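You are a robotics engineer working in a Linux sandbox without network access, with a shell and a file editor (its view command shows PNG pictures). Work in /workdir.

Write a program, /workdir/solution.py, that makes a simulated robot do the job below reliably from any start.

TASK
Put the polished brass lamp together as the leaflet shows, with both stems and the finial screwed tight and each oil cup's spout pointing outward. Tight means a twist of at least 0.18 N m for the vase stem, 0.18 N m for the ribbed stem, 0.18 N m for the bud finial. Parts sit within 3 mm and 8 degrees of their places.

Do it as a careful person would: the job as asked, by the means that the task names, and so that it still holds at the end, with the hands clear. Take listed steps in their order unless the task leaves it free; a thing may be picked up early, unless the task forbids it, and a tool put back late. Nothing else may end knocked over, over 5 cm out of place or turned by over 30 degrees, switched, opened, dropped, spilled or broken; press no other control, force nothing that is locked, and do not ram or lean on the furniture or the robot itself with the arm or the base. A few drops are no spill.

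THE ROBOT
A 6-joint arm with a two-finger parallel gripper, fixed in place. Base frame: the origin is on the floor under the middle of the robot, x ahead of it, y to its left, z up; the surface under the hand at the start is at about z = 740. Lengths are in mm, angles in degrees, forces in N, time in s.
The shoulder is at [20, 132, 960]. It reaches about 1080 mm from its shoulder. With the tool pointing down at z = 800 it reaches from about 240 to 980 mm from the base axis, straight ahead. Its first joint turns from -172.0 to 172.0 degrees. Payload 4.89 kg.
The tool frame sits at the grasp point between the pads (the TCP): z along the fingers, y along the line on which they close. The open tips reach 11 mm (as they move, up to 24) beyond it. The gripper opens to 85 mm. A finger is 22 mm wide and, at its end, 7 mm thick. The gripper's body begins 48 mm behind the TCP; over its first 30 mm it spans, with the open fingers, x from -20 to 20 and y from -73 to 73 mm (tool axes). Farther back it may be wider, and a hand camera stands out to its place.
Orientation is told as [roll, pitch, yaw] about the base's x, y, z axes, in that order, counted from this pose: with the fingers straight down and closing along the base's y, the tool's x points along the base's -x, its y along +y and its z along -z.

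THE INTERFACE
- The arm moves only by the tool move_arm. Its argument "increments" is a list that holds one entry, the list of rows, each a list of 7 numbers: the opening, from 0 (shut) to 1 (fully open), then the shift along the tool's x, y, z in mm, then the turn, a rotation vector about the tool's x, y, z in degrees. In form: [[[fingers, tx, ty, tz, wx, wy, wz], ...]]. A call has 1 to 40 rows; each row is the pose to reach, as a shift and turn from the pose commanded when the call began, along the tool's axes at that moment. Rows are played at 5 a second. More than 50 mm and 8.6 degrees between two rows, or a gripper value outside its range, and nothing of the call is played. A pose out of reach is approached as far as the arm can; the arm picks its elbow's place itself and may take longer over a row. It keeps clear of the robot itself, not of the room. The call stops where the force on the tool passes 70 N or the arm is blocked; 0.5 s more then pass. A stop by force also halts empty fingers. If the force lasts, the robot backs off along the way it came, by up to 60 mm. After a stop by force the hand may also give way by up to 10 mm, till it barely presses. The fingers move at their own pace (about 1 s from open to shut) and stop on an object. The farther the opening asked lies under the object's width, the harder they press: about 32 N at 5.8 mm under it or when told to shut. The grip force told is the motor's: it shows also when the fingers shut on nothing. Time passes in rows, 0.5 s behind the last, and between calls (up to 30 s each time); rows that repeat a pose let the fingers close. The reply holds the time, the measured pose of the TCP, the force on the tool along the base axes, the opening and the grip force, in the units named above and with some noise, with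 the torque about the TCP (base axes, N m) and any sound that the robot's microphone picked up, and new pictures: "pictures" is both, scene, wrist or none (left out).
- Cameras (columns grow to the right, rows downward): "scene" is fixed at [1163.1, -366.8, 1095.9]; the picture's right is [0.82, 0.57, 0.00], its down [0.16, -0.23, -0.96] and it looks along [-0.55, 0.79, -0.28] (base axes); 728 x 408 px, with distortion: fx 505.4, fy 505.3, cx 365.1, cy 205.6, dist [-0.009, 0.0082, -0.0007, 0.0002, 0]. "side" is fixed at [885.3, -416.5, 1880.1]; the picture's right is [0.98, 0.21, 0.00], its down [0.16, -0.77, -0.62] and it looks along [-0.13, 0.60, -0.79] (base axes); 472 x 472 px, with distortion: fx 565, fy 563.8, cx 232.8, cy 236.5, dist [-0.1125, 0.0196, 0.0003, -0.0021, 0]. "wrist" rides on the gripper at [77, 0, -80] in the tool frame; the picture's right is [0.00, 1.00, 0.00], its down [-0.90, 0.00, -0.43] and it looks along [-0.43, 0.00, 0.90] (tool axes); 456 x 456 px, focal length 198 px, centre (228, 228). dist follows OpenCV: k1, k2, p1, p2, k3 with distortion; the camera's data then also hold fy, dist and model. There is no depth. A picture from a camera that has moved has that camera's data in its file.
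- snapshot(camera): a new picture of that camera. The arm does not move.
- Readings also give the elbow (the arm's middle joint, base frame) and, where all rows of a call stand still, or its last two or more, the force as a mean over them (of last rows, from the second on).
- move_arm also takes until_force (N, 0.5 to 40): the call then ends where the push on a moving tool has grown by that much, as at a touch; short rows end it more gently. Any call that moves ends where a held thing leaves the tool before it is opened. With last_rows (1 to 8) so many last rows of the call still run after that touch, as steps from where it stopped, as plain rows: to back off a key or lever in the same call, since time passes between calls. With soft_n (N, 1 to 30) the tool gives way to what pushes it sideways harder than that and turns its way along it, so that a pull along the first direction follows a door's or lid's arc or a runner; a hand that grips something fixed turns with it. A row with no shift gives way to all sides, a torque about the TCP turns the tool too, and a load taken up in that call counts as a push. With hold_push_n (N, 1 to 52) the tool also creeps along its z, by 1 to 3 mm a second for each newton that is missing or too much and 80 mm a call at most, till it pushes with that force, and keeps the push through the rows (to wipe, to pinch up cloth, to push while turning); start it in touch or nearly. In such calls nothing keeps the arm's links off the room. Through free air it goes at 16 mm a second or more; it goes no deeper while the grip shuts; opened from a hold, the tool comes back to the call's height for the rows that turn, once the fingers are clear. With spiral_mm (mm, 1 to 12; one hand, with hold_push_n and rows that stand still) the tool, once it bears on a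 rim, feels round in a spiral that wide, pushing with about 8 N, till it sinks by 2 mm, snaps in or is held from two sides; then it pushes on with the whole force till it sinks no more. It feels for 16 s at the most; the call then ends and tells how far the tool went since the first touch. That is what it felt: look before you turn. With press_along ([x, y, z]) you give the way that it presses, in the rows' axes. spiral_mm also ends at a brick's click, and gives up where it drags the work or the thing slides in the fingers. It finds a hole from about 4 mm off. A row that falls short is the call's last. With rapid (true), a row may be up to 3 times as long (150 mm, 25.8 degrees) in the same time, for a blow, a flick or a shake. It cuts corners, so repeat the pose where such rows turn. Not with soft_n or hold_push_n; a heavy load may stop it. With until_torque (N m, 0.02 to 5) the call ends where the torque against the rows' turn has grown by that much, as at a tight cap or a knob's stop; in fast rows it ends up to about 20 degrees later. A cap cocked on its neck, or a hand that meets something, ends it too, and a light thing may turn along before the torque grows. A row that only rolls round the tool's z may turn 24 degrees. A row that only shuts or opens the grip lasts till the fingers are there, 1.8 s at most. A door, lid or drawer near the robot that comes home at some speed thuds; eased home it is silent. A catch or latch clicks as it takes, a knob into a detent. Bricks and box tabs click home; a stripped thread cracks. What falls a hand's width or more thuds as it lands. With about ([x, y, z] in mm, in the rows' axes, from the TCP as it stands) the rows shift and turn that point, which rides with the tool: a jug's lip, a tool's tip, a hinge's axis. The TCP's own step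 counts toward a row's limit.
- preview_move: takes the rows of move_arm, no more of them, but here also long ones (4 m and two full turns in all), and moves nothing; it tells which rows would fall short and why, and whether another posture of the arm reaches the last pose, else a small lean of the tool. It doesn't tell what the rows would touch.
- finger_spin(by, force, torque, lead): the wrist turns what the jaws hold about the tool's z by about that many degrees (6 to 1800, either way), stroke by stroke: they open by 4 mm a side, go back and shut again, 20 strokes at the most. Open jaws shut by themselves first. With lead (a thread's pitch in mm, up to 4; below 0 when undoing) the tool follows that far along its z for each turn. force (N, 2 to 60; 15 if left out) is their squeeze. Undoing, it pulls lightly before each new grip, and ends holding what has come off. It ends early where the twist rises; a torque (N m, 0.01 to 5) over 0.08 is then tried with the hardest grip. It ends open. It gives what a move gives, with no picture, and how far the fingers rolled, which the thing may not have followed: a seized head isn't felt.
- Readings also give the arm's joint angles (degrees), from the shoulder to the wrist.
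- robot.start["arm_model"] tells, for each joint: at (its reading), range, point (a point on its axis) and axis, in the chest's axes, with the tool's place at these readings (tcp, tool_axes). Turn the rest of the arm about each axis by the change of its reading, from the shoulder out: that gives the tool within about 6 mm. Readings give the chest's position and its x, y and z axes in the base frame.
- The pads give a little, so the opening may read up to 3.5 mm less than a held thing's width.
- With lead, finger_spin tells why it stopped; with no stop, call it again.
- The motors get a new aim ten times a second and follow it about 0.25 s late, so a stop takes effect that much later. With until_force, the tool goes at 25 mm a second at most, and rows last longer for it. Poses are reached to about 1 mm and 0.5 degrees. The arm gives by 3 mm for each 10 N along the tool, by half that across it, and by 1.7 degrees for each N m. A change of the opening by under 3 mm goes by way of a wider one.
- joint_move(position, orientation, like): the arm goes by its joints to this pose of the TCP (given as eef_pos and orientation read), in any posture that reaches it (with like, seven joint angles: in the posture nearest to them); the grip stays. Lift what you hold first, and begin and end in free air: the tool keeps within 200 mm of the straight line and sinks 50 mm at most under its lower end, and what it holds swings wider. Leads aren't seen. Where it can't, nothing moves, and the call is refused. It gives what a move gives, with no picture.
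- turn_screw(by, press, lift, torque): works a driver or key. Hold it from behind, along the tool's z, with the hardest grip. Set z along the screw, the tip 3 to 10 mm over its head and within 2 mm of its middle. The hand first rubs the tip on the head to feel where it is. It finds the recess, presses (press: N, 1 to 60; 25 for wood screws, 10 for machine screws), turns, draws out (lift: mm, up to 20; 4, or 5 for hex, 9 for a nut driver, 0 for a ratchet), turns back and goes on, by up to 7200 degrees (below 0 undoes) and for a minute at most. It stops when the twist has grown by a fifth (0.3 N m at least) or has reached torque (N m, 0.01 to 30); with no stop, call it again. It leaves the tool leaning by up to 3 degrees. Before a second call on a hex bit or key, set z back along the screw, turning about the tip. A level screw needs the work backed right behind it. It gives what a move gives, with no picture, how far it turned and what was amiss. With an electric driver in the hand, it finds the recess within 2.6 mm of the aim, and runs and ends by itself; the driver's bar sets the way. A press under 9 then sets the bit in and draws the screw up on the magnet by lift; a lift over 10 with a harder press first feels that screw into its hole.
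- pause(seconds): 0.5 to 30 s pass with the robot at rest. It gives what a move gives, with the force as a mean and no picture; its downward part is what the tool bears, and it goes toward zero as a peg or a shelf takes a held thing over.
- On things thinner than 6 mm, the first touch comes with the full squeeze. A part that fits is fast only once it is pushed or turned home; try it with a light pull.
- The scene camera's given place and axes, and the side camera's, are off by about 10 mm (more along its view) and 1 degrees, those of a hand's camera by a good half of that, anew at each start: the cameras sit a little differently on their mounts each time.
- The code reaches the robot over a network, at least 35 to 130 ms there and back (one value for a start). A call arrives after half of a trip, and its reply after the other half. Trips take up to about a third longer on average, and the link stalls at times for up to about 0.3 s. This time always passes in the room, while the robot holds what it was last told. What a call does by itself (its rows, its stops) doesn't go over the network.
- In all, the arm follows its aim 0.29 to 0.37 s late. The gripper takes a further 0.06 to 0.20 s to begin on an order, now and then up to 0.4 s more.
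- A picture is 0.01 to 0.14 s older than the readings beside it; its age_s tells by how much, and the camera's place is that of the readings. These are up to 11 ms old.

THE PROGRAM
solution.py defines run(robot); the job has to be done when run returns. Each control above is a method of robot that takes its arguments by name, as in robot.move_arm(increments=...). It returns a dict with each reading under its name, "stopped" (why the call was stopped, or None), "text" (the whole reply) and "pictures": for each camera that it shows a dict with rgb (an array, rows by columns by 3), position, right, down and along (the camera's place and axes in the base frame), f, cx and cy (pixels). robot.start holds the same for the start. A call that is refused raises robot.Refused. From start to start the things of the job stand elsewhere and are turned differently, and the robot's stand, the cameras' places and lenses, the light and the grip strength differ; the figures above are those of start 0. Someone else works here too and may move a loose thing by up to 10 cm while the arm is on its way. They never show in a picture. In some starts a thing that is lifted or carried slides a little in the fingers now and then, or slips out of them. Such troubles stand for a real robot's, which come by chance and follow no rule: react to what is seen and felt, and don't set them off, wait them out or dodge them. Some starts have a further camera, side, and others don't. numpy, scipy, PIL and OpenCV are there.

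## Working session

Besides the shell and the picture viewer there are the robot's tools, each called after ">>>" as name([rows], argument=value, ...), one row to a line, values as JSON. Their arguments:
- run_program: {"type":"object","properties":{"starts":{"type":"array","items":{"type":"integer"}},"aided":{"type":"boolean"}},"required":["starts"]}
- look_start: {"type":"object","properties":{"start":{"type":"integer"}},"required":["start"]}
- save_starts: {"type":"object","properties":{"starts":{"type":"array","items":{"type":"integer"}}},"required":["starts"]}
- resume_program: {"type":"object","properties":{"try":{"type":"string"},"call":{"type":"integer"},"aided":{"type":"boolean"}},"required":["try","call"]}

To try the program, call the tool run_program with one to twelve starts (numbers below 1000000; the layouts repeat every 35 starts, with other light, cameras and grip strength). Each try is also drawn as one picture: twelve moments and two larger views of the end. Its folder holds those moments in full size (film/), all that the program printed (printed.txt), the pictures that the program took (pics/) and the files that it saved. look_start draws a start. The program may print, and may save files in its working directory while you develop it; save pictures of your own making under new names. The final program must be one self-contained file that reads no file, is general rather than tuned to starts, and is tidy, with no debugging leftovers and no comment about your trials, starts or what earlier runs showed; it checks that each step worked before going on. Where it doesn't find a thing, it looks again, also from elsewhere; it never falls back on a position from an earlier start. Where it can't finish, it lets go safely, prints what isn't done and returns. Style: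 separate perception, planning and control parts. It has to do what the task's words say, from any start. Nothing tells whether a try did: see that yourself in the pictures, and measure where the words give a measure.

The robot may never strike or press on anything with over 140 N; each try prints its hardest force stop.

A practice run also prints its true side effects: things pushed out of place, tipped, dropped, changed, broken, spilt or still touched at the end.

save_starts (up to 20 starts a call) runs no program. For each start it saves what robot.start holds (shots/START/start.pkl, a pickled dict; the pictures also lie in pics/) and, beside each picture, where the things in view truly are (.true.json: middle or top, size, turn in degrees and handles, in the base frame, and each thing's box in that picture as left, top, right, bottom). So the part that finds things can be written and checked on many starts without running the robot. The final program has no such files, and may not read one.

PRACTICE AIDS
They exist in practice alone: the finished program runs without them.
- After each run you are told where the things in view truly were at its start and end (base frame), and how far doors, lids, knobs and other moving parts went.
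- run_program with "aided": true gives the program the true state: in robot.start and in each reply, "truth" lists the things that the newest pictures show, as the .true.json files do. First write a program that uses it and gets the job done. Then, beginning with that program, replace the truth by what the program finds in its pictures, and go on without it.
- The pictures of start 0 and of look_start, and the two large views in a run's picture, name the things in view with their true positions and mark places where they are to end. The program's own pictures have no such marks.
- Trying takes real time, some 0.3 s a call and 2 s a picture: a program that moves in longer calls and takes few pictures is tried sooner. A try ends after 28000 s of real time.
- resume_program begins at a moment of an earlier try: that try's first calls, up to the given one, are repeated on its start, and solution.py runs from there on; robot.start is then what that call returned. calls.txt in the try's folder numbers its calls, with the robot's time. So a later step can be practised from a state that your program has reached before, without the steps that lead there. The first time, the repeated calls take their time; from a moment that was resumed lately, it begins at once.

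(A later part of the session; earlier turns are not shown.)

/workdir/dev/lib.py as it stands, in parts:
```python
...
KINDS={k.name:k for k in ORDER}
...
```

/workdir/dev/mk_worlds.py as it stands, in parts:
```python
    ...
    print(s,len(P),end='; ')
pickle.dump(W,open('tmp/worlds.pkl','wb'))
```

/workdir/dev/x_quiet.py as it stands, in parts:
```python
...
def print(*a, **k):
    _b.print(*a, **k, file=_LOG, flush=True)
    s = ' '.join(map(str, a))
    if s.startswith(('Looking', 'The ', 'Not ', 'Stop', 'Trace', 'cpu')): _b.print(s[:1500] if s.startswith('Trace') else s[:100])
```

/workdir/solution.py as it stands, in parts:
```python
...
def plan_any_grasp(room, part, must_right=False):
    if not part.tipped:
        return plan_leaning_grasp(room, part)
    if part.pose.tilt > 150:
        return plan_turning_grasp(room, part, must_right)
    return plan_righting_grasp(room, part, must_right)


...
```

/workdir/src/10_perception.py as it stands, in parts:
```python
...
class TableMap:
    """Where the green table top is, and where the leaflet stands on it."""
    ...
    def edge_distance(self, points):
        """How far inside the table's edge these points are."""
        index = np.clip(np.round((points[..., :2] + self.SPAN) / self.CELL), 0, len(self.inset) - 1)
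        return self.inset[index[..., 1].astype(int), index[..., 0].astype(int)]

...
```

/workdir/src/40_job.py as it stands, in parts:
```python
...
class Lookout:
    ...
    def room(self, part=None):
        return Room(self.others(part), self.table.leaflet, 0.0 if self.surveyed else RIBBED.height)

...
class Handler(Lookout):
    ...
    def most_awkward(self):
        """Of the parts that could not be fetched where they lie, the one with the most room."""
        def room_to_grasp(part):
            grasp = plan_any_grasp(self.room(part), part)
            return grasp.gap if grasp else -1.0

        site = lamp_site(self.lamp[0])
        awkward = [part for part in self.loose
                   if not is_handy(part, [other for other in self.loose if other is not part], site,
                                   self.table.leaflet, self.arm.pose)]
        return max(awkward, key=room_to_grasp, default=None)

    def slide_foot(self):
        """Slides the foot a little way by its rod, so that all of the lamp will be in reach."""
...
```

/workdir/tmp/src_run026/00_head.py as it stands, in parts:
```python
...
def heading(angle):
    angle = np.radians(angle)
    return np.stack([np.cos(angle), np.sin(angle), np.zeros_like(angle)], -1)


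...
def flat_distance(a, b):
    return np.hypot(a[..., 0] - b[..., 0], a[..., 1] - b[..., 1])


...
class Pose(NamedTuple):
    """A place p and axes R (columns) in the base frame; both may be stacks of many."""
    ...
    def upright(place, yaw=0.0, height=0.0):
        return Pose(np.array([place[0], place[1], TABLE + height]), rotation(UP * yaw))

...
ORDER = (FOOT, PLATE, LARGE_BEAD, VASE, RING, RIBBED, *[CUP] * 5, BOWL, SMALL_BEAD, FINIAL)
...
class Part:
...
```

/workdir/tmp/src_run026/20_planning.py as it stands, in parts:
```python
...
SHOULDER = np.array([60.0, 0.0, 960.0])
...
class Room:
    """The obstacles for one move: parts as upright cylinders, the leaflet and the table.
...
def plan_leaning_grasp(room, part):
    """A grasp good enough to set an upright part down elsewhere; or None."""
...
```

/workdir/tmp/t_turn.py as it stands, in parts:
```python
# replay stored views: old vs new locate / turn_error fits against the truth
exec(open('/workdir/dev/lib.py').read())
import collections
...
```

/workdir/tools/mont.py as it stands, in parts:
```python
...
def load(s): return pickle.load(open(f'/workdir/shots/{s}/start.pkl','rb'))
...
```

```bash
cd /workdir; cat > tmp/far.py <<'E'
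exec(open('/workdir/dev/lib.py').read())
W=pickle.load(open('tmp/worlds.pkl','rb'))
rng=np.random.default_rng(0)
lim={}
for k in set(ORDER):
    for s in range(1000,1120,4):
        p=Part(k,Pose.upright(SHOULDER+heading(np.array(-30.))*s,40.))
        if plan_leaning_grasp(Room([],None),p) is None: break
    lim[k.name]=s
print(lim)
tot=0;n=0
for L in sorted(W):
    w=W[L]; t=TableMap(); t.inset=w['inset']
    out=[]
    for name,p in w['parts']:
        P=np.array(p[0]); s=flat_distance(P,SHOULDER)
        Q=P+heading(rng.uniform(0,360,2000))*rng.uniform(40,100,(2000,1))
        ok=t.edge_distance(Q)>KINDS[name].radius+10
        pr=(flat_distance(Q[ok],SHOULDER)>lim[name]).mean() if ok.any() else 0
        tot+=pr;n+=1
        if pr>0: out.append(f'{name} {s:.0f} {pr:.2f}')
    print(L,out)
print(tot/n)
E
python tmp/far.py
```

```text
{'large bead': 1076, 'small bead': 1076, 'lipped bowl': 1076, 'five-armed ring': 1076, 'drip plate': 1076, 'oil cup': 1076, 'vase stem': 1076, 'bud finial': 1076, 'lamp foot': 1080, 'ribbed stem': 1076}
0 []
1 []
2 ['oil cup 990 0.02']
3 []
4 ['ribbed stem 1055 0.41']
5 ['oil cup 992 0.04', 'vase stem 1040 0.32']
6 []
7 ['oil cup 982 0.01', 'small bead 1054 0.42']
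8 []
9 ['oil cup 1039 0.32']
10 ['oil cup 1011 0.12']
11 []
12 []
13 []
14 []
15 []
16 []
17 ['lipped bowl 979 0.00', 'vase stem 982 0.01']
18 []
19 []
20 ['five-armed ring 1038 0.26']
21 []
22 ['small bead 1001 0.07', 'ribbed stem 994 0.04']
23 []
24 []
25 ['large bead 1005 0.09', 'oil cup 977 0.00']
26 []
27 []
28 []
29 ['oil cup 992 0.03', 'bud finial 1050 0.36']
30 []
0.005792160996176097
```

```bash
cd /workdir; python - <<'E'
f='src/40_job.py'; s=open(f).read()
old='''        """Of the parts that could not be fetched where they lie, the one with the most room."""
'''
new='''        """Of the parts that could not be fetched where they lie, the one with the most room.

        A part that is beyond the arm's reach does not hold up the steps before its own.
        """
'''
assert old in s; s=s.replace(old,new)
old='''                                   self.table.leaflet, self.arm.pose)]
        return max(awkward, key=room_to_grasp, default=None)
'''
new='''                                   self.table.leaflet, self.arm.pose)
                   and plan_any_grasp(Room([], None), part)]
        return max(awkward, key=room_to_grasp, default=None)
'''
assert old in s; s=s.replace(old,new)
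open(f,'w').write(s)
E
./build.sh; grep -n -i "truth\|debug\|pickle\|open(" solution.py; awk 'length>100' solution.py | wc -l; wc -l solution.py; python -m pyflakes solution.py 2>&1 | head; cat src/10_perception.py
```

```text
0
1975 solution.py
python3.13: No module named pyflakes
# ======================================================================================
# Perception
# ======================================================================================

def disc(radius):
    return cv2.getStructuringElement(cv2.MORPH_ELLIPSE, (2 * radius + 1, 2 * radius + 1))


def grown(mask, radius):
    return cv2.dilate(mask.astype(np.uint8), disc(radius)) > 0


def sample(image, pixels):
    pixels = pixels.astype(np.float32)
    return cv2.remap(image, pixels[..., 0], pixels[..., 1], cv2.INTER_LINEAR,
                     borderMode=cv2.BORDER_REPLICATE)


class View:
    """A picture of the hand camera. mount corrects the camera's stated place and axes."""

    def __init__(self, picture, hand, opening, mount):
        self.hand, self.opening = hand, opening
        left, _, right = np.linalg.svd(np.array([picture[k] for k in ("right", "down", "along")]).T)
        self.stated = Pose(np.array(picture["position"], float), left @ right)
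        self.focal = picture["f"]
        self.centre = np.array([picture["cx"], picture["cy"]]) - 0.5
        self.image = picture["rgb"].astype(np.float32)
        self.size = np.array(self.image.shape[1::-1])
        red, green, blue = np.moveaxis(cv2.GaussianBlur(self.image, (0, 0), 0.6), -1, 0)
        self.yellow = (red + green - 2 * blue) / (red + green + 2 * blue + 16)
        self.brass = np.maximum(np.clip((self.yellow - 0.12) / 0.3, 0, 1),
                                np.clip((red - 190) / 40, 0, 1))
        self.cloth = ((green - red) / (green + red + 20) > 0.06) & (self.yellow < 0.12)
        self.set_mount(mount)

    def set_mount(self, mount):
        self.camera = self.stated.then(Pose(mount[:3], rotation(mount[3:])))
        hand = self.silhouette([self.hand.apply(piece) for piece in hand_pieces(self.opening)])
        self.blind = grown(hand, 3 if mount.any() else 16)

    def depth(self, points):
        return (points - self.camera.p) @ self.camera.R[:, 2]

    def project(self, points):
        local = (points - self.camera.p) @ self.camera.R
        return local[..., :2] / np.maximum(local[..., 2:], 5.0) * self.focal + self.centre

    def on_level(self, pixels, z):
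        """Where the rays through these pixels meet the level z (far away if they don't)."""
        rays = np.concatenate([(pixels - self.centre) / self.focal,
                               np.ones_like(pixels[..., :1])], -1) @ self.camera.R.T
        return self.camera.p + rays * (z - self.camera.p[2]) / np.minimum(rays[..., 2:], -1e-2)

    def lookup(self, mask, pixels, border=0):
        """The mask's values at these pixels, False outside the picture."""
        inside = ((pixels > border) & (pixels < self.size - 1 - border)).all(-1)
        index = np.where(inside[..., None], np.round(pixels), 0).astype(int)
        return inside & mask[index[..., 1], index[..., 0]]

    def scale(self, point):
        """Millimetres per pixel at that point."""
        return max(self.depth(point), 5.0) / self.focal

    def slant(self, point):
        """The angle from the vertical under which that point is seen."""
        return np.degrees(np.arccos(unit(self.camera.p - point)[2]))

    def silhouette(self, pieces, zoom=1):
        mask = np.zeros(self.size[::-1] * zoom, np.uint8)
        for piece in pieces:
            hull = cv2.convexHull(np.clip(self.project(piece), -4e3, 4e3).astype(np.float32))
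            cv2.fillConvexPoly(mask, np.round(hull * zoom * 16).astype(np.int32), 1, shift=4)
        return mask > 0

    def cover(self, parts, margin):
        """The pixels that these parts take up."""
        return grown(self.silhouette([piece for part in parts if self.depth(part.pose.p) > 20
                                      for piece in part.pieces()]), margin)

    def outline(self, pieces):
        """Points on the rim of the pieces' silhouette, and its outward normals in the picture."""
        points, normals = [], []
        for piece in pieces:
            pixels = self.project(piece)
            start = cv2.convexHull(pixels.astype(np.float32), returnPoints=False)[:, 0]
            end = np.roll(start, -1)
            side = pixels[end] - pixels[start]
            length = np.hypot(*side.T) + 1e-9
            run = np.r_[0, np.cumsum(length)]
            marks = np.arange(0.75, min(run[-1], 3000), 1.5)
            k = np.searchsorted(run, marks) - 1
            share = ((marks - run[k]) / length[k])[:, None]
            points.append(piece[start[k]] * (1 - share) + piece[end[k]] * share)
            normals.append(np.c_[side[k, 1], -side[k, 0]] / length[k, None])
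        points, normals = np.concatenate(points), np.concatenate(normals)
        beyond = np.round((self.project(points) + 0.55 * normals) * 3).astype(int)
        inside = ((beyond >= 0) & (beyond < self.size * 3)).all(1)
        inside[inside] = ~self.silhouette(pieces, 3)[beyond[inside, 1], beyond[inside, 0]]
        return points[inside], normals[inside]

    def edge_offsets(self, pixels, normals, reach):
        """How far along each normal brass ends, in pixels, and whether such an edge was found."""
        steps = np.arange(-reach - 3, reach + 3.01, 0.25)
        probes = pixels[:, None] + normals[:, None] * steps[:, None]
        rows = np.arange(len(pixels))[:, None]
        total = np.cumsum(sample(self.brass, probes), 1)
        drop = (2 * total[:, 12:-12] - total[:, :-24] - total[:, 24:]) / 12
        coarse = np.argmax(drop - 0.1 * np.abs(steps[12:-12]) / reach, 1)[:, None]
        colours = sample(self.image, probes)
        slope = np.pad(np.linalg.norm(colours[:, 4:] - colours[:, :-4], axis=2), ((0, 0), (2, 2)))
        near = np.arange(-7, 6)
        peak = np.argmax(slope[rows, coarse + 12 + near] * np.exp(-((near + 1) / 6.8) ** 2), 1)
        around = coarse + 12 + near[peak][:, None] + np.arange(-4, 5)
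        weight = slope[rows, around]
        weight = np.maximum(weight - 0.5 * weight.max(1, keepdims=True), 0) + 1e-9
        return (weight * steps[around]).sum(1) / weight.sum(1), drop[rows, coarse][:, 0] > 0.45


def edge_terms(view, pieces, hidden, pivot, reach):
    """Offsets between the model's outline and the picture's edges, and their gradients.

    The gradients are for a shift (mm) and a turn (degrees) of the model about the pivot,
    and for the same of the camera on its mount. Also gives the count of points tried.
    """
    points, normals = view.outline(pieces)
    pixels = view.project(points)
    clear = view.lookup(~hidden, pixels, 4) & view.lookup(~hidden, pixels + 3 * normals)
    if not clear.any():
        return np.zeros(0), np.zeros((0, 12)), 0
    points, normals, pixels = points[clear], normals[clear], pixels[clear]
    offsets, found = view.edge_offsets(pixels, normals, reach)
    local = (points - view.camera.p) @ view.camera.R
    slope = np.c_[normals, -(normals * local[:, :2]).sum(1) / local[:, 2]]
    slope *= view.focal / local[:, 2:]
    shift = slope @ view.camera.R.T
    gradient = np.c_[shift, np.radians(np.cross(points - pivot, shift)),
                     -slope, -np.radians(np.cross(local, slope))]
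    return offsets[found], gradient[found], len(points)


class Fit(NamedTuple):
    pose: Pose
    support: float   # the share of the visible outline that lies on an edge
    count: int       # the points of the outline that were visible
    mount: np.ndarray


def freedom_of(part):
    """As columns, the expected spread of the shifts and turns that are open to the part."""
    if not part.tipped:
        return np.diag([30, 30, 0, 0, 0, 40 if part.kind.period else 0])
    axis = part.pose.R[:, 2]
    roll, pitch = (40 if part.kind.period else 0) * axis, 6 * heading(bearing(axis) + 90)
    turns = np.array([40 * UP, roll, pitch])
    return np.block([[np.diag([30, 30, 0]), np.zeros((3, 3))], [np.zeros((3, 3)), turns.T]])


def fit_outline(part, views, others=(), reaches=(10, 5, 3, 2, 2), mount=None):
    """Moves the part's model until its outline lies on the edges in the views.

    With a mount given, that is fitted too.
    """
    freedom = freedom_of(part)
    basis = np.zeros((12, freedom.shape[1] + 6))
    basis[:6, :-6] = freedom
    if mount is not None:
        basis[6:, -6:] = np.diag([6, 6, 6, 0.7, 0.7, 0.7])
    hidden = [view.blind | view.cover(others, 2) for view in views]
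    pose, moved = part.pose, np.zeros(basis.shape[1])
    for reach in (*reaches, None):
        model = Part(part.kind, pose)
        terms = [edge_terms(view, model.pieces(), mask, model.middle(), reach or 2)
                 for view, mask in zip(views, hidden)]
        if reach is None:
            count = sum(term[2] for term in terms)
            close = sum(np.sum(np.abs(term[0]) < max(1.4, 1.2 / view.scale(model.middle())))
                        for term, view in zip(terms, views))
            return Fit(pose, close / max(count, 1), count, mount)
        offsets = np.concatenate([term[0] for term in terms])
        gradient = np.concatenate([term[1] for term in terms]) @ basis
        weighted = gradient / (1 + (offsets[:, None] / max(0.5, reach / 2.5)) ** 2)
        step = np.linalg.solve(weighted.T @ gradient + np.eye(len(moved)),
                               weighted.T @ offsets - moved)
        moved += step
        change = basis @ step
        turn = rotation(change[3:6])
        pose = Pose(model.middle() + change[:3] + turn @ (pose.p - model.middle()), turn @ pose.R)
        if part.tipped:
            pose = Part.resting(part.kind, Part(part.kind, pose).middle(), pose.R).pose
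        if mount is not None:
            mount = mount + change[6:]
            for view in views:
                view.set_mount(mount)


def fit_any_turn(part, views, others, reaches):
    """The best of the fits from all turns of an upright part; in a near tie, its own turn wins."""
    period = 0.0 if part.tipped else part.kind.period
    turns = np.arange(0.0, period, 30.0 if period == 360 else 18.0) if period else [0.0]
    fits = [fit_outline(part.turned(turn), views, others, reaches) for turn in turns]
    scores = np.array([fit.support * fit.count / (fit.count + 10) for fit in fits])
    return fits[0] if scores[0] > scores.max() - 0.04 else fits[np.argmax(scores)]


class TableMap:
    """Where the green table top is, and where the leaflet stands on it."""
    CELL, SPAN = 5.0, 1400.0

    def __init__(self):
        axis = np.arange(-self.SPAN, self.SPAN + 1, self.CELL)
        self.cells = np.stack([*np.meshgrid(axis, axis), np.full((len(axis),) * 2, TABLE)], -1)
        self.cloth = np.zeros(self.cells.shape[:2], bool)
        self.inset = np.zeros(self.cells.shape[:2], np.float32)
        self.leaflet = None

    def add(self, view):
        near = (view.depth(self.cells) > 50) & (flat_distance(self.cells, view.camera.p) < 900)
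        cloth = (view.cloth & ~view.blind).astype(np.uint8)
        cloth = cv2.morphologyEx(cloth, cv2.MORPH_OPEN, disc(2)) > 0
        self.cloth |= near & view.lookup(cloth, view.project(self.cells))

    def top(self):
        """The largest stretch of cloth."""
        labels, _ = ndimage.label(self.cloth)
        return self.cloth & (labels == np.argmax(np.bincount(labels[self.cloth], minlength=2)))

    def finish(self):
        top = self.top()
        if top.sum() * self.CELL ** 2 < 1e5:
            raise Setback("the table was not seen")
        area = np.zeros(top.shape, np.uint8)
        cv2.fillConvexPoly(area, cv2.convexHull(cv2.findNonZero(top.astype(np.uint8))), 1)
        self.inset = cv2.distanceTransform(area, cv2.DIST_L2, 5) * self.CELL
        self.leaflet = self.find_leaflet(top.astype(np.float32))

    def find_leaflet(self, top):
        """The leaflet's lower edge is a straight notch of its width in the cloth."""
        half, middle = int(Leaflet.HALF_WIDTH / self.CELL), (len(top) - 1) / 2
        notch = np.zeros((2 * half + 21, 17), np.float32)
        notch[10:-10, 4:8] = 1 / notch[10:-10, 4:8].size
        notch[10:-10, 9:] = -2 / notch[10:-10, 9:].size
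        notch[:8, 9:14] = notch[-8:, 9:14] = 0.5 / 40
        best, outward = (0.0, None), bearing(self.cells[top > 0].mean(0))
        for yaw in outward + np.arange(-70, 70.1, 1.5):
            turn = cv2.getRotationMatrix2D((middle, middle), yaw, 1)
            turned = cv2.warpAffine(top, turn, top.shape)
            _, score, _, (column, row) = cv2.minMaxLoc(cv2.filter2D(turned, -1, notch))
            if score > best[0]:
                best = score, Pose.upright(rotation(UP * yaw) @ self.cells[row, column], yaw)
        if best[0] < 1.25:
            raise Setback("the leaflet was not found")
        return Leaflet(best[1])

    def edge_distance(self, points):
        """How far inside the table's edge these points are."""
        index = np.clip(np.round((points[..., :2] + self.SPAN) / self.CELL), 0, len(self.inset) - 1)
        return self.inset[index[..., 1].astype(int), index[..., 0].astype(int)]

    def backdrop(self, view):
        """The pixels whose rays end on the open table."""
        pixels = np.stack(np.meshgrid(*map(np.arange, view.size)), -1).astype(float)
        ground = view.on_level(pixels, TABLE)
        return ((self.edge_distance(ground) > 10) & (flat_distance(ground, view.camera.p) < 700)
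                & ~view.silhouette([self.leaflet.corners(10)]))


class Blob(NamedTuple):
    view: View
    mask: np.ndarray
    usable: np.ndarray  # the pixels in which a new part could show
    place: np.ndarray
    whole: bool


def centroid(mask):
    moments = cv2.moments(mask.view(np.uint8), True)
    return np.array([moments["m10"], moments["m01"]]) / max(moments["m00"], 1)


def halves(mask):
    """The mask cut in two across its longest extent, in case it shows two parts that touch."""
    pixels = np.argwhere(mask)
    offsets = pixels - pixels.mean(0)
    first = np.zeros_like(mask)
    first[tuple(pixels[offsets @ np.linalg.eigh(offsets.T @ offsets)[1][:, 1] > 0].T)] = True
    return first, mask & ~first


def find_blobs(view, table, known, margin=5, split=False):
    """Patches of brass on the table that the known parts do not explain."""
    usable = table.backdrop(view) & ~view.blind & ~view.cover(known, margin)
    edge = ~ndimage.binary_erosion(usable, iterations=2)
    labels, _ = ndimage.label((view.brass > 0.5) & usable, np.ones((3, 3)))
    blobs = []
    for label in np.flatnonzero(np.bincount(labels.ravel())[1:] >= 25) + 1:
        patch = ndimage.binary_fill_holes(labels == label)
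        for mask in (patch, *(halves(patch) if split else ())):
            place = view.on_level(centroid(mask), TABLE + 14)
            area = mask.sum() * view.scale(place) ** 2
            if area > 200 and np.percentile(view.yellow[mask], 90) > 0.36:
                blobs.append(Blob(view, mask, usable & (mask | ~patch), place,
                                  (mask & edge).sum() < 0.03 * mask.sum()))
    return blobs


def overlap(first, second):
    return np.count_nonzero(first & second) / max(np.count_nonzero(first | second), 1)


def centred_on(part, blob):
    """The part slid over the table until what shows of it has the blob's centroid."""
    for _ in range(1 if blob.whole else 3):
        shape = blob.view.silhouette(part.pieces()) & (blob.whole | blob.usable)
        if shape.any():
            centroids = np.array([centroid(blob.mask), centroid(shape)])
            wanted, found = blob.view.on_level(centroids, part.middle()[2])
            part = Part(part.kind, part.pose.shifted(wanted - found))
    return part


def attitudes(kind, tilt):
    """A spread of the axes that a part can have when it rests with this tilt."""
    directions = np.arange(0.0, 360.0, 20.0) if tilt % 180 else [0.0]
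    count = 1 if not kind.period else 6 if tilt % 180 else 12
    rolls = np.arange(count) * kind.period / count
    return [rotation(UP * direction) @ rotation([0, tilt, 0]) @ rotation(UP * roll)
            for direction in directions for roll in rolls]


def match_blob(kind, blob, tilt=0):
    """The pose in which a part of this kind and tilt best fills the blob, or None if it can't."""
    def shape(part):
        return blob.view.silhouette(part.pieces()) & blob.usable

    choices = attitudes(kind, tilt)
    part = centred_on(Part.resting(kind, blob.place, choices[0]), blob)
    if not 0.5 < shape(part).sum() / blob.mask.sum() < 2.0:
        return None
    parts = [centred_on(Part.resting(kind, part.middle(), axes), blob) for axes in choices]
    fillings = [overlap(shape(part), blob.mask) for part in parts]
    return parts[np.argmax(fillings)] if max(fillings) > (0.6 if tilt else 0.45) else None


def agreement(part, views, others=()):
    """How well the part's silhouette matches the brass around it, over all views that show it."""
    scores, weights, middle = [], [], part.middle()
    for view in views:
        if view.depth(middle) < 40 or not view.lookup(~view.blind, view.project(middle), 5):
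            continue
        scale = view.scale(middle)
        shape = view.silhouette(part.pieces())
        window = grown(shape, int(np.clip(8 / scale, 3, 14))) & ~view.blind & ~view.cover(others, 1)
        if (shape & window).sum() > 0.4 * shape.sum():
            scores.append(overlap(shape & window, (view.brass > 0.5) & window))
            weights.append(1 / scale)
    return np.average(scores, weights=weights) if scores else 0.0


def guess_parts(view, table, wanted, known, fallen=True, split=False):
    """For each near blob in the view, the parts of the wanted kinds that it might be."""
    guesses = [match_blob(kind, blob, tilt) for blob in find_blobs(view, table, known, split=split)
               if view.scale(blob.place) < 1.8 for kind in dict.fromkeys(wanted)
               for tilt in (0, *(kind.rests if fallen else ()))]
    return [Part(part.kind, fit_outline(part, [view], known, reaches=(4, 2, 2)).pose)
            for part in guesses if part is not None]


def choose_parts(guesses, views, wanted, known):
    """The guesses that agree best with the views, no more of a kind than are wanted."""
    parts, wanted = [], list(wanted)
    scores = [agreement(part, views, known) - 0.03 * part.tipped for part in guesses]
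    for k in np.argsort(scores)[::-1]:
        part = guesses[k]
        apart = all(part.distance_to(other) > 0.6 * (part.kind.radius + other.kind.radius)
                    for other in parts)
        if scores[k] > 0.6 and apart and part.kind in wanted:
            wanted.remove(part.kind)
            parts.append(part)
    return parts


def fit_mount(place, views):
    """The correction of the camera's mount, from views of the foot or the drip plate at place."""
    fits = []
    for kind in (FOOT, PLATE):
        for view in views:
            view.set_mount(np.zeros(6))
        fits.append(fit_outline(Part(kind, Pose.upright(place)), views, mount=np.zeros(6),
                                reaches=(24, 16, 10, 6, 3, 2, 2, 2)))
    best = max(fits, key=lambda fit: fit.support)
    if best.support < 0.7:
        raise Setback("the hand camera could not be calibrated")
    return best
```

>>> run_program(starts=[135,136,137,138,139,140,141,142,143,144,145,146])

```text
start 135: the program ran to its end; ended at 1358 s after 401 calls; force stops 0; side effects: none; picture: runs/035_start135/film.png
truly, at the start (base frame, mm): lamp foot middle [717.0, 574.0, 779.0], turned 27.0 degrees; drip plate middle [307.0, 485.0, 751.0], turned -118.0 degrees; large bead middle [337.0, 692.0, 747.0], turned -131.0 degrees; five-armed ring middle [529.0, 663.0, 751.0], turned -47.0 degrees; oil cup middle [591.0, 335.0, 754.0], turned 134.0 degrees; oil cup middle [486.0, 524.0, 754.0], turned 78.0 degrees; oil cup middle [821.0, 276.0, 754.0], turned -95.0 degrees; oil cup middle [889.0, 143.0, 754.0], turned -102.0 degrees; oil cup middle [660.0, 207.0, 754.0], turned -128.0 degrees; lipped bowl middle [801.0, 433.0, 752.0], turned -51.0 degrees; small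 bead middle [945.0, 404.0, 746.0], turned -15.0 degrees; vase stem middle [400.0, 612.0, 781.0], turned -130.0 degrees; ribbed stem middle [428.0, 760.0, 785.0], turned 165.0 degrees; bud finial middle [863.0, 543.0, 761.0], turned -127.0 degrees
truly, at the end (base frame, mm): lamp foot middle [686.0, 548.0, 779.0], turned 26.0 degrees; drip plate middle [686.0, 549.0, 783.0], turned -139.0 degrees; large bead middle [686.0, 549.0, 801.0], turned -161.0 degrees; five-armed ring middle [681.0, 546.0, 870.0], turned -61.0 degrees; oil cup middle [701.0, 480.0, 879.0], turned 11.0 degrees; oil cup middle [757.0, 541.0, 879.0], turned 84.0 degrees; oil cup middle [635.0, 596.0, 879.0], turned -133.0 degrees; oil cup middle [625.0, 515.0, 879.0], turned -60.0 degrees; oil cup middle [716.0, 613.0, 879.0], turned 155.0 degrees; lipped bowl middle [687.0, 549.0, 938.0], turned -59.0 degrees; small bead middle [687.0, 549.0, 956.0], turned -18.0 degrees; vase stem middle [686.0, 548.0, 850.0], turned -172.0 degrees; ribbed stem middle [686.0, 548.0, 926.0], turned 118.0 degrees; bud finial middle [686.0, 548.0, 983.0], turned -156.0 degrees
The vase stem is screwed down to 0.50 N m.
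The ribbed stem is screwed down to 0.50 N m.
Looking again: the part has slipped in the fingers, or out of them
The bud finial is screwed down to 0.48 N m.
The lamp is together.

start 136: the program ran to its end; ended at 1288 s after 415 calls; force stops 0; side effects: none; picture: runs/035_start136/film.png
truly, at the start (base frame, mm): lamp foot middle [731.0, 88.0, 779.0], turned -43.0 degrees; drip plate middle [512.0, 141.0, 751.0], turned -19.0 degrees; large bead middle [454.0, 450.0, 747.0], turned 160.0 degrees; five-armed ring middle [750.0, 302.0, 751.0], turned -100.0 degrees; oil cup middle [677.0, -288.0, 754.0], turned -172.0 degrees; oil cup middle [624.0, -117.0, 754.0], turned 129.0 degrees; oil cup middle [849.0, -398.0, 754.0], turned -12.0 degrees; oil cup middle [721.0, -478.0, 754.0], turned -179.0 degrees; oil cup middle [508.0, -79.0, 754.0], turned -173.0 degrees; lipped bowl middle [772.0, -140.0, 752.0], turned 125.0 degrees; small bead middle [576.0, 6.0, 746.0], turned 5.0 degrees; vase stem middle [656.0, 451.0, 781.0], turned 141.0 degrees; ribbed stem middle [874.0, 342.0, 785.0], turned -163.0 degrees; bud finial middle [543.0, -265.0, 761.0], turned -177.0 degrees
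truly, at the end (base frame, mm): lamp foot middle [731.0, 87.0, 779.0], turned -44.0 degrees; drip plate middle [731.0, 87.0, 783.0], turned -19.0 degrees; large bead middle [731.0, 87.0, 801.0], turned 116.0 degrees; five-armed ring middle [725.0, 89.0, 870.0], turned -95.0 degrees; oil cup middle [661.0, 94.0, 879.0], turned -95.0 degrees; oil cup middle [704.0, 23.0, 879.0], turned -24.0 degrees; oil cup middle [785.0, 41.0, 879.0], turned 49.0 degrees; oil cup middle [716.0, 156.0, 879.0], turned -168.0 degrees; oil cup middle [792.0, 124.0, 879.0], turned 122.0 degrees; lipped bowl middle [731.0, 88.0, 938.0], turned 124.0 degrees; small bead middle [731.0, 88.0, 956.0], turned 13.0 degrees; vase stem middle [731.0, 87.0, 850.0], turned 92.0 degrees; ribbed stem middle [731.0, 87.0, 926.0], turned 158.0 degrees; bud finial middle [731.0, 87.0, 983.0], turned -164.0 degrees
Looking again: the part has slipped in the fingers, or out of them
The vase stem is screwed down to 0.42 N m.
The ribbed stem is screwed down to 0.41 N m.
The bud finial is screwed down to 0.29 N m.
The lamp is together.

start 137: the program ran to its end; ended at 1300 s after 373 calls; force stops 0; side effects: none; picture: runs/035_start137/film.png
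truly, at the start (base frame, mm): lamp foot middle [585.0, 379.0, 779.0], turned -155.0 degrees; drip plate middle [382.0, 440.0, 751.0], turned -47.0 degrees; large bead middle [172.0, 530.0, 747.0], turned 128.0 degrees; five-armed ring middle [508.0, 583.0, 751.0], turned -145.0 degrees; oil cup middle [500.0, 257.0, 754.0], turned 90.0 degrees; oil cup middle [758.0, -48.0, 754.0], turned 98.0 degrees; oil cup middle [699.0, 154.0, 754.0], turned 170.0 degrees; oil cup middle [877.0, 111.0, 754.0], turned -146.0 degrees; oil cup middle [719.0, 439.0, 754.0], turned -138.0 degrees; lipped bowl middle [786.0, 304.0, 752.0], turned -55.0 degrees; small bead middle [814.0, 65.0, 746.0], turned 18.0 degrees; vase stem middle [283.0, 316.0, 781.0], turned -56.0 degrees; ribbed stem middle [524.0, 782.0, 785.0], turned 34.0 degrees; bud finial middle [1046.0, 224.0, 761.0], turned 63.0 degrees
truly, at the end (base frame, mm): lamp foot middle [585.0, 379.0, 779.0], turned -155.0 degrees; drip plate middle [586.0, 379.0, 783.0], turned -67.0 degrees; large bead middle [586.0, 379.0, 801.0], turned 91.0 degrees; five-armed ring middle [581.0, 384.0, 870.0], turned -137.0 degrees; oil cup middle [521.0, 350.0, 879.0], turned -64.0 degrees; oil cup middle [654.0, 367.0, 879.0], turned 79.0 degrees; oil cup middle [620.0, 441.0, 879.0], turned 151.0 degrees; oil cup middle [537.0, 431.0, 879.0], turned -137.0 degrees; oil cup middle [594.0, 310.0, 879.0], turned 7.0 degrees; lipped bowl middle [585.0, 380.0, 938.0], turned -61.0 degrees; small bead middle [585.0, 379.0, 956.0], turned 44.0 degrees; vase stem middle [585.0, 379.0, 850.0], turned -87.0 degrees; ribbed stem middle [585.0, 379.0, 926.0], turned -16.0 degrees; bud finial middle [585.0, 379.0, 983.0], turned 50.0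 degrees
The vase stem is screwed down to 0.50 N m.
The ribbed stem is screwed down to 0.50 N m.
The bud finial is screwed down to 0.38 N m.
The lamp is together.

start 138: the program ran to its end; ended at 1190 s after 351 calls; force stops 0; side effects: none; picture: runs/035_start138/film.png
truly, at the start (base frame, mm): lamp foot middle [594.0, 587.0, 779.0], turned -25.0 degrees; drip plate middle [259.0, 356.0, 751.0], turned 55.0 degrees; large bead middle [155.0, 611.0, 747.0], turned -130.0 degrees; five-armed ring middle [418.0, 762.0, 751.0], turned 125.0 degrees; oil cup middle [805.0, 258.0, 754.0], turned 21.0 degrees; oil cup middle [480.0, 496.0, 754.0], turned 121.0 degrees; oil cup middle [623.0, 188.0, 754.0], turned 148.0 degrees; oil cup middle [745.0, 137.0, 754.0], turned -34.0 degrees; oil cup middle [527.0, 398.0, 754.0], turned 135.0 degrees; lipped bowl middle [720.0, 464.0, 752.0], turned 12.0 degrees; small bead middle [909.0, 424.0, 746.0], turned -162.0 degrees; vase stem middle [251.0, 683.0, 781.0], turned 165.0 degrees; ribbed stem middle [267.0, 781.0, 785.0], turned -66.0 degrees; bud finial middle [732.0, 335.0, 761.0], turned 140.0 degrees
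truly, at the end (base frame, mm): lamp foot middle [594.0, 587.0, 779.0], turned -25.0 degrees; drip plate middle [594.0, 587.0, 783.0], turned 55.0 degrees; large bead middle [593.0, 588.0, 801.0], turned -160.0 degrees; five-armed ring middle [600.0, 586.0, 870.0], turned 76.0 degrees; oil cup middle [662.0, 570.0, 879.0], turned 75.0 degrees; oil cup middle [597.0, 517.0, 879.0], turned 3.0 degrees; oil cup middle [631.0, 647.0, 879.0], turned 148.0 degrees; oil cup middle [527.0, 562.0, 879.0], turned -68.0 degrees; oil cup middle [548.0, 641.0, 879.0], turned -141.0 degrees; lipped bowl middle [593.0, 588.0, 938.0], turned 7.0 degrees; small bead middle [594.0, 588.0, 956.0], turned -142.0 degrees; vase stem middle [594.0, 587.0, 850.0], turned 110.0 degrees; ribbed stem middle [594.0, 587.0, 926.0], turned -133.0 degrees; bud finial middle [594.0, 587.0, 983.0], turned 126.0 degrees
The vase stem is screwed down to 0.50 N m.
The ribbed stem is screwed down to 0.50 N m.
The bud finial is screwed down to 0.50 N m.
The lamp is together.

start 139: the program ran to its end; ended at 1211 s after 352 calls; force stops 0; side effects: none; picture: runs/035_start139/film.png
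truly, at the start (base frame, mm): lamp foot middle [544.0, 568.0, 779.0], turned -148.0 degrees; drip plate middle [253.0, 496.0, 751.0], turned -28.0 degrees; large bead middle [141.0, 617.0, 747.0], turned 143.0 degrees; five-armed ring middle [378.0, 707.0, 751.0], turned 131.0 degrees; oil cup middle [766.0, 409.0, 754.0], turned 173.0 degrees; oil cup middle [515.0, 310.0, 754.0], turned 148.0 degrees; oil cup middle [737.0, 259.0, 754.0], turned 28.0 degrees; oil cup middle [886.0, 321.0, 754.0], turned -154.0 degrees; oil cup middle [762.0, 172.0, 754.0], turned -132.0 degrees; lipped bowl middle [399.0, 402.0, 752.0], turned -92.0 degrees; small bead middle [685.0, 485.0, 746.0], turned -114.0 degrees; vase stem middle [172.0, 803.0, 781.0], turned -26.0 degrees; ribbed stem middle [288.0, 837.0, 785.0], turned -67.0 degrees; bud finial middle [568.0, 60.0, 761.0], turned 21.0 degrees; leaflet middle [717.0, 686.0, 873.0], turned -43.0 degrees
truly, at the end (base frame, mm): lamp foot middle [544.0, 568.0, 779.0], turned -148.0 degrees; drip plate middle [545.0, 568.0, 783.0], turned -49.0 degrees; large bead middle [545.0, 568.0, 801.0], turned 112.0 degrees; five-armed ring middle [551.0, 568.0, 870.0], turned 90.0 degrees; oil cup middle [488.0, 526.0, 879.0], turned -53.0 degrees; oil cup middle [615.0, 569.0, 879.0], turned 90.0 degrees; oil cup middle [567.0, 501.0, 879.0], turned 17.0 degrees; oil cup middle [566.0, 635.0, 879.0], turned 162.0 degrees; oil cup middle [487.0, 609.0, 879.0], turned -126.0 degrees; lipped bowl middle [545.0, 568.0, 938.0], turned -124.0 degrees; small bead middle [544.0, 568.0, 956.0], turned -108.0 degrees; vase stem middle [544.0, 568.0, 850.0], turned -78.0 degrees; ribbed stem middle [544.0, 568.0, 926.0], turned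 -122.0 degrees; bud finial middle [544.0, 568.0, 983.0], turned 36.0 degrees
The vase stem is screwed down to 0.50 N m.
The ribbed stem is screwed down to 0.50 N m.
The bud finial is screwed down to 0.38 N m.
The lamp is together.

start 140: the program ran to its end; ended at 1335 s after 405 calls; force stops 0; side effects: none; picture: runs/035_start140/film.png
truly, at the start (base frame, mm): lamp foot middle [693.0, 515.0, 779.0], turned -37.0 degrees; drip plate middle [486.0, 378.0, 751.0], turned -39.0 degrees; large bead middle [357.0, 483.0, 747.0], turned 135.0 degrees; five-armed ring middle [593.0, 689.0, 751.0], turned 130.0 degrees; oil cup middle [730.0, 311.0, 754.0], turned -155.0 degrees; oil cup middle [1020.0, 155.0, 754.0], turned -33.0 degrees; oil cup middle [894.0, 91.0, 754.0], turned -30.0 degrees; oil cup middle [622.0, 188.0, 754.0], turned -152.0 degrees; oil cup middle [618.0, 312.0, 754.0], turned 20.0 degrees; lipped bowl middle [893.0, 506.0, 752.0], turned -49.0 degrees; small bead middle [775.0, 230.0, 746.0], turned 118.0 degrees; vase stem middle [516.0, 791.0, 781.0], turned 56.0 degrees; ribbed stem middle [442.0, 733.0, 785.0], turned 121.0 degrees; bud finial middle [677.0, 252.0, 761.0], turned -149.0 degrees
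truly, at the end (base frame, mm): lamp foot middle [693.0, 514.0, 779.0], turned -38.0 degrees; drip plate middle [694.0, 515.0, 783.0], turned -43.0 degrees; large bead middle [694.0, 515.0, 801.0], turned 115.0 degrees; five-armed ring middle [700.0, 514.0, 870.0], turned 83.0 degrees; oil cup middle [723.0, 579.0, 879.0], turned 155.0 degrees; oil cup middle [632.0, 480.0, 879.0], turned -61.0 degrees; oil cup middle [707.0, 446.0, 879.0], turned 12.0 degrees; oil cup middle [642.0, 563.0, 879.0], turned -133.0 degrees; oil cup middle [763.0, 506.0, 879.0], turned 83.0 degrees; lipped bowl middle [694.0, 514.0, 938.0], turned -59.0 degrees; small bead middle [694.0, 514.0, 956.0], turned 138.0 degrees; vase stem middle [693.0, 514.0, 850.0], turned 13.0 degrees; ribbed stem middle [693.0, 514.0, 926.0], turned 76.0 degrees; bud finial middle [693.0, 514.0, 983.0], turned -161.0 degrees
The vase stem is screwed down to 0.50 N m.
The ribbed stem is screwed down to 0.50 N m.
Looking again: the part has slipped in the fingers, or out of them
The bud finial is screwed down to 0.50 N m.
The lamp is together.

start 141: the program ran to its end; ended at 1301 s after 406 calls; force stops 0; side effects: none; picture: runs/035_start141/film.png
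truly, at the start (base frame, mm): lamp foot middle [572.0, 558.0, 779.0], turned -37.0 degrees; drip plate middle [253.0, 512.0, 751.0], turned 173.0 degrees; large bead middle [148.0, 772.0, 747.0], turned -103.0 degrees; five-armed ring middle [457.0, 759.0, 751.0], turned 47.0 degrees; oil cup middle [700.0, 616.0, 754.0], turned 37.0 degrees; oil cup middle [716.0, 388.0, 754.0], turned -78.0 degrees; oil cup middle [728.0, 505.0, 754.0], turned -64.0 degrees; oil cup middle [745.0, 224.0, 754.0], turned -4.0 degrees; oil cup middle [441.0, 380.0, 754.0], turned -166.0 degrees; lipped bowl middle [488.0, 281.0, 752.0], turned 30.0 degrees; small bead middle [881.0, 385.0, 746.0], turned 17.0 degrees; vase stem middle [514.0, 443.0, 781.0], turned -90.0 degrees; ribbed stem middle [376.0, 888.0, 785.0], turned 158.0 degrees; bud finial middle [872.0, 317.0, 761.0], turned 34.0 degrees
truly, at the end (base frame, mm): lamp foot middle [572.0, 558.0, 779.0], turned -37.0 degrees; drip plate middle [572.0, 559.0, 783.0], turned 148.0 degrees; large bead middle [572.0, 559.0, 801.0], turned -144.0 degrees; five-armed ring middle [574.0, 553.0, 870.0], turned 20.0 degrees; oil cup middle [643.0, 562.0, 879.0], turned 92.0 degrees; oil cup middle [514.0, 598.0, 879.0], turned -124.0 degrees; oil cup middle [517.0, 516.0, 879.0], turned -52.0 degrees; oil cup middle [596.0, 493.0, 879.0], turned 20.0 degrees; oil cup middle [591.0, 627.0, 879.0], turned 164.0 degrees; lipped bowl middle [572.0, 559.0, 938.0], turned 21.0 degrees; small bead middle [572.0, 559.0, 956.0], turned 42.0 degrees; vase stem middle [572.0, 558.0, 850.0], turned -100.0 degrees; ribbed stem middle [572.0, 558.0, 926.0], turned 113.0 degrees; bud finial middle [572.0, 558.0, 983.0], turned 29.0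 degrees
The vase stem is screwed down to 0.50 N m.
Looking again: the five-armed ring is not under the hand
The ribbed stem is screwed down to 0.50 N m.
The bud finial is screwed down to 0.47 N m.
The lamp is together.

start 142: the program ran to its end; ended at 1499 s after 403 calls; force stops 0; side effects: none; picture: runs/035_start142/film.png
truly, at the start (base frame, mm): lamp foot middle [752.0, 535.0, 779.0], turned -107.0 degrees; drip plate middle [424.0, 460.0, 751.0], turned 95.0 degrees; large bead middle [318.0, 709.0, 747.0], turned -94.0 degrees; five-armed ring middle [548.0, 629.0, 751.0], turned 46.0 degrees; oil cup middle [886.0, 211.0, 754.0], turned -100.0 degrees; oil cup middle [1014.0, 276.0, 754.0], turned 160.0 degrees; oil cup middle [791.0, 257.0, 754.0], turned -91.0 degrees; oil cup middle [663.0, 338.0, 754.0], turned 13.0 degrees; oil cup middle [966.0, 352.0, 754.0], turned 66.0 degrees; lipped bowl middle [844.0, 392.0, 752.0], turned -54.0 degrees; small bead middle [675.0, 419.0, 746.0], turned -136.0 degrees; vase stem middle [534.0, 804.0, 781.0], turned 148.0 degrees; ribbed stem middle [412.0, 829.0, 785.0], turned -7.0 degrees; bud finial middle [776.0, 116.0, 761.0], turned -168.0 degrees
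truly, at the end (base frame, mm): lamp foot middle [718.0, 509.0, 779.0], turned -107.0 degrees; drip plate middle [719.0, 509.0, 783.0], turned 85.0 degrees; large bead middle [718.0, 509.0, 801.0], turned -124.0 degrees; five-armed ring middle [718.0, 503.0, 870.0], turned 0.0 degrees; oil cup middle [677.0, 566.0, 879.0], turned -143.0 degrees; oil cup middle [759.0, 567.0, 879.0], turned 144.0 degrees; oil cup middle [652.0, 487.0, 879.0], turned -71.0 degrees; oil cup middle [719.0, 439.0, 879.0], turned 0.0 degrees; oil cup middle [786.0, 488.0, 879.0], turned 72.0 degrees; lipped bowl middle [718.0, 508.0, 938.0], turned -72.0 degrees; small bead middle [718.0, 508.0, 956.0], turned -132.0 degrees; vase stem middle [718.0, 509.0, 850.0], turned 106.0 degrees; ribbed stem middle [718.0, 509.0, 926.0], turned -60.0 degrees; bud finial middle [718.0, 509.0, 983.0], turned -174.0 degrees
The vase stem is screwed down to 0.46 N m.
The ribbed stem is screwed down to 0.41 N m.
The bud finial is screwed down to 0.32 N m.
The lamp is together.

start 143: the program ran to its end; ended at 1366 s after 481 calls; force stops 0; side effects: none; picture: runs/035_start143/film.png
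truly, at the start (base frame, mm): lamp foot middle [643.0, 512.0, 779.0], turned -143.0 degrees; drip plate middle [419.0, 540.0, 751.0], turned -46.0 degrees; large bead middle [333.0, 641.0, 747.0], turned 55.0 degrees; five-armed ring middle [549.0, 686.0, 751.0], turned -60.0 degrees; oil cup middle [460.0, 377.0, 754.0], turned -35.0 degrees; oil cup middle [591.0, 149.0, 754.0], turned 71.0 degrees; oil cup middle [809.0, 225.0, 754.0], turned -28.0 degrees; oil cup middle [610.0, 315.0, 754.0], turned 115.0 degrees; oil cup middle [724.0, 29.0, 754.0], turned 2.0 degrees; lipped bowl middle [901.0, 363.0, 752.0], turned 150.0 degrees; small bead middle [763.0, 167.0, 746.0], turned -170.0 degrees; vase stem middle [236.0, 663.0, 781.0], turned -13.0 degrees; ribbed stem middle [371.0, 802.0, 785.0], turned -130.0 degrees; bud finial middle [930.0, 141.0, 761.0], turned -29.0 degrees
truly, at the end (base frame, mm): lamp foot middle [643.0, 512.0, 779.0], turned -143.0 degrees; drip plate middle [642.0, 513.0, 783.0], turned -56.0 degrees; large bead middle [642.0, 512.0, 801.0], turned 39.0 degrees; five-armed ring middle [638.0, 509.0, 870.0], turned -57.0 degrees; oil cup middle [583.0, 475.0, 879.0], turned -57.0 degrees; oil cup middle [588.0, 557.0, 879.0], turned -129.0 degrees; oil cup middle [661.0, 445.0, 879.0], turned 15.0 degrees; oil cup middle [669.0, 579.0, 879.0], turned 158.0 degrees; oil cup middle [713.0, 509.0, 879.0], turned 87.0 degrees; lipped bowl middle [643.0, 512.0, 938.0], turned 162.0 degrees; small bead middle [643.0, 512.0, 956.0], turned -140.0 degrees; vase stem middle [643.0, 512.0, 850.0], turned -66.0 degrees; ribbed stem middle [643.0, 512.0, 926.0], turned 178.0 degrees; bud finial middle [643.0, 512.0, 983.0], turned -29.0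 degrees
The vase stem is screwed down to 0.50 N m.
The ribbed stem is screwed down to 0.50 N m.
Looking again: the part has slipped in the fingers, or out of them
Looking again: the part has slipped in the fingers, or out of them
The bud finial is screwed down to 0.43 N m.
The lamp is together.

start 144: the program ran to its end; ended at 1290 s after 407 calls; force stops 0; side effects: none; picture: runs/035_start144/film.png
truly, at the start (base frame, mm): lamp foot middle [655.0, 385.0, 779.0], turned -154.0 degrees; drip plate middle [406.0, 509.0, 751.0], turned -42.0 degrees; large bead middle [488.0, 678.0, 747.0], turned 27.0 degrees; five-armed ring middle [355.0, 796.0, 751.0], turned 125.0 degrees; oil cup middle [774.0, 307.0, 754.0], turned 129.0 degrees; oil cup middle [962.0, 140.0, 754.0], turned 16.0 degrees; oil cup middle [699.0, 96.0, 754.0], turned -105.0 degrees; oil cup middle [751.0, 486.0, 754.0], turned 76.0 degrees; oil cup middle [898.0, 259.0, 754.0], turned 132.0 degrees; lipped bowl middle [519.0, 290.0, 752.0], turned 71.0 degrees; small bead middle [787.0, 178.0, 746.0], turned -36.0 degrees; vase stem middle [244.0, 523.0, 781.0], turned -126.0 degrees; ribbed stem middle [633.0, 886.0, 785.0], turned -145.0 degrees; bud finial middle [850.0, 432.0, 761.0], turned 142.0 degrees
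truly, at the end (base frame, mm): lamp foot middle [655.0, 384.0, 779.0], turned -154.0 degrees; drip plate middle [655.0, 384.0, 783.0], turned -62.0 degrees; large bead middle [655.0, 384.0, 801.0], turned -3.0 degrees; five-armed ring middle [661.0, 383.0, 870.0], turned 77.0 degrees; oil cup middle [590.0, 357.0, 879.0], turned -67.0 degrees; oil cup middle [724.0, 368.0, 879.0], turned 77.0 degrees; oil cup middle [661.0, 314.0, 879.0], turned 5.0 degrees; oil cup middle [609.0, 438.0, 879.0], turned -139.0 degrees; oil cup middle [692.0, 445.0, 879.0], turned 149.0 degrees; lipped bowl middle [655.0, 384.0, 938.0], turned 80.0 degrees; small bead middle [655.0, 384.0, 956.0], turned -16.0 degrees; vase stem middle [655.0, 384.0, 850.0], turned 178.0 degrees; ribbed stem middle [655.0, 384.0, 926.0], turned 158.0 degrees; bud finial middle [655.0, 384.0, 983.0], turned 108.0 degrees
The vase stem is screwed down to 0.50 N m.
The ribbed stem is screwed down to 0.50 N m.
Looking again: the part has slipped in the fingers, or out of them
The bud finial is screwed down to 0.50 N m.
The lamp is together.

start 145: the program ran to its end; ended at 1350 s after 441 calls; force stops 0; side effects: none; picture: runs/035_start145/film.png
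truly, at the start (base frame, mm): lamp foot middle [719.0, 538.0, 779.0], turned -38.0 degrees; drip plate middle [294.0, 473.0, 751.0], turned -28.0 degrees; large bead middle [313.0, 776.0, 747.0], turned 55.0 degrees; five-armed ring middle [476.0, 633.0, 751.0], turned 141.0 degrees; oil cup middle [974.0, 375.0, 754.0], turned -72.0 degrees; oil cup middle [483.0, 432.0, 754.0], turned -170.0 degrees; oil cup middle [669.0, 262.0, 754.0], turned 111.0 degrees; oil cup middle [567.0, 502.0, 754.0], turned -94.0 degrees; oil cup middle [628.0, 396.0, 754.0], turned -153.0 degrees; lipped bowl middle [808.0, 388.0, 752.0], turned -118.0 degrees; small bead middle [699.0, 108.0, 746.0], turned 27.0 degrees; vase stem middle [544.0, 920.0, 781.0], turned -89.0 degrees; ribbed stem middle [436.0, 768.0, 785.0], turned 39.0 degrees; bud finial middle [735.0, 184.0, 761.0], turned 15.0 degrees
truly, at the end (base frame, mm): lamp foot middle [704.0, 526.0, 779.0], turned -37.0 degrees; drip plate middle [704.0, 526.0, 783.0], turned -48.0 degrees; large bead middle [703.0, 526.0, 801.0], turned 25.0 degrees; five-armed ring middle [706.0, 531.0, 870.0], turned 150.0 degrees; oil cup middle [639.0, 496.0, 879.0], turned -65.0 degrees; oil cup middle [656.0, 577.0, 879.0], turned -137.0 degrees; oil cup middle [738.0, 587.0, 879.0], turned 150.0 degrees; oil cup middle [773.0, 511.0, 879.0], turned 79.0 degrees; oil cup middle [711.0, 456.0, 879.0], turned 7.0 degrees; lipped bowl middle [704.0, 526.0, 938.0], turned -135.0 degrees; small bead middle [704.0, 526.0, 956.0], turned 57.0 degrees; vase stem middle [704.0, 526.0, 850.0], turned -134.0 degrees; ribbed stem middle [704.0, 526.0, 926.0], turned -19.0 degrees; bud finial middle [704.0, 526.0, 983.0], turned 9.0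 degrees
The vase stem is screwed down to 0.50 N m.
The ribbed stem is screwed down to 0.50 N m.
The bud finial is screwed down to 0.50 N m.
The lamp is together.

start 146: the program ran to its end; ended at 1347 s after 403 calls; force stops 0; side effects: none; picture: runs/035_start146/film.png
truly, at the start (base frame, mm): lamp foot middle [561.0, 553.0, 779.0], turned -42.0 degrees; drip plate middle [277.0, 546.0, 751.0], turned 52.0 degrees; large bead middle [189.0, 822.0, 747.0], turned -49.0 degrees; five-armed ring middle [467.0, 800.0, 751.0], turned -20.0 degrees; oil cup middle [694.0, 496.0, 754.0], turned 123.0 degrees; oil cup middle [756.0, 426.0, 754.0], turned -147.0 degrees; oil cup middle [755.0, 307.0, 754.0], turned 4.0 degrees; oil cup middle [425.0, 593.0, 754.0], turned -35.0 degrees; oil cup middle [895.0, 478.0, 754.0], turned -17.0 degrees; lipped bowl middle [779.0, 578.0, 752.0], turned -162.0 degrees; small bead middle [615.0, 342.0, 746.0], turned -97.0 degrees; vase stem middle [279.0, 836.0, 781.0], turned 116.0 degrees; ribbed stem middle [155.0, 673.0, 785.0], turned -57.0 degrees; bud finial middle [842.0, 398.0, 761.0], turned 108.0 degrees
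truly, at the end (base frame, mm): lamp foot middle [561.0, 553.0, 779.0], turned -43.0 degrees; drip plate middle [562.0, 553.0, 783.0], turned 31.0 degrees; large bead middle [561.0, 552.0, 801.0], turned -80.0 degrees; five-armed ring middle [556.0, 549.0, 870.0], turned -53.0 degrees; oil cup middle [505.0, 510.0, 879.0], turned -53.0 degrees; oil cup middle [504.0, 593.0, 879.0], turned -125.0 degrees; oil cup middle [631.0, 554.0, 879.0], turned 90.0 degrees; oil cup middle [582.0, 620.0, 879.0], turned 163.0 degrees; oil cup middle [585.0, 486.0, 879.0], turned 19.0 degrees; lipped bowl middle [561.0, 552.0, 938.0], turned -125.0 degrees; small bead middle [561.0, 552.0, 956.0], turned -72.0 degrees; vase stem middle [561.0, 553.0, 850.0], turned 57.0 degrees; ribbed stem middle [561.0, 553.0, 926.0], turned -112.0 degrees; bud finial middle [561.0, 553.0, 983.0], turned 88.0 degrees
Looking again: the lipped bowl is not where it was
The vase stem is screwed down to 0.50 N m.
The ribbed stem is screwed down to 0.50 N m.
The bud finial is screwed down to 0.50 N m.
The lamp is together.
```

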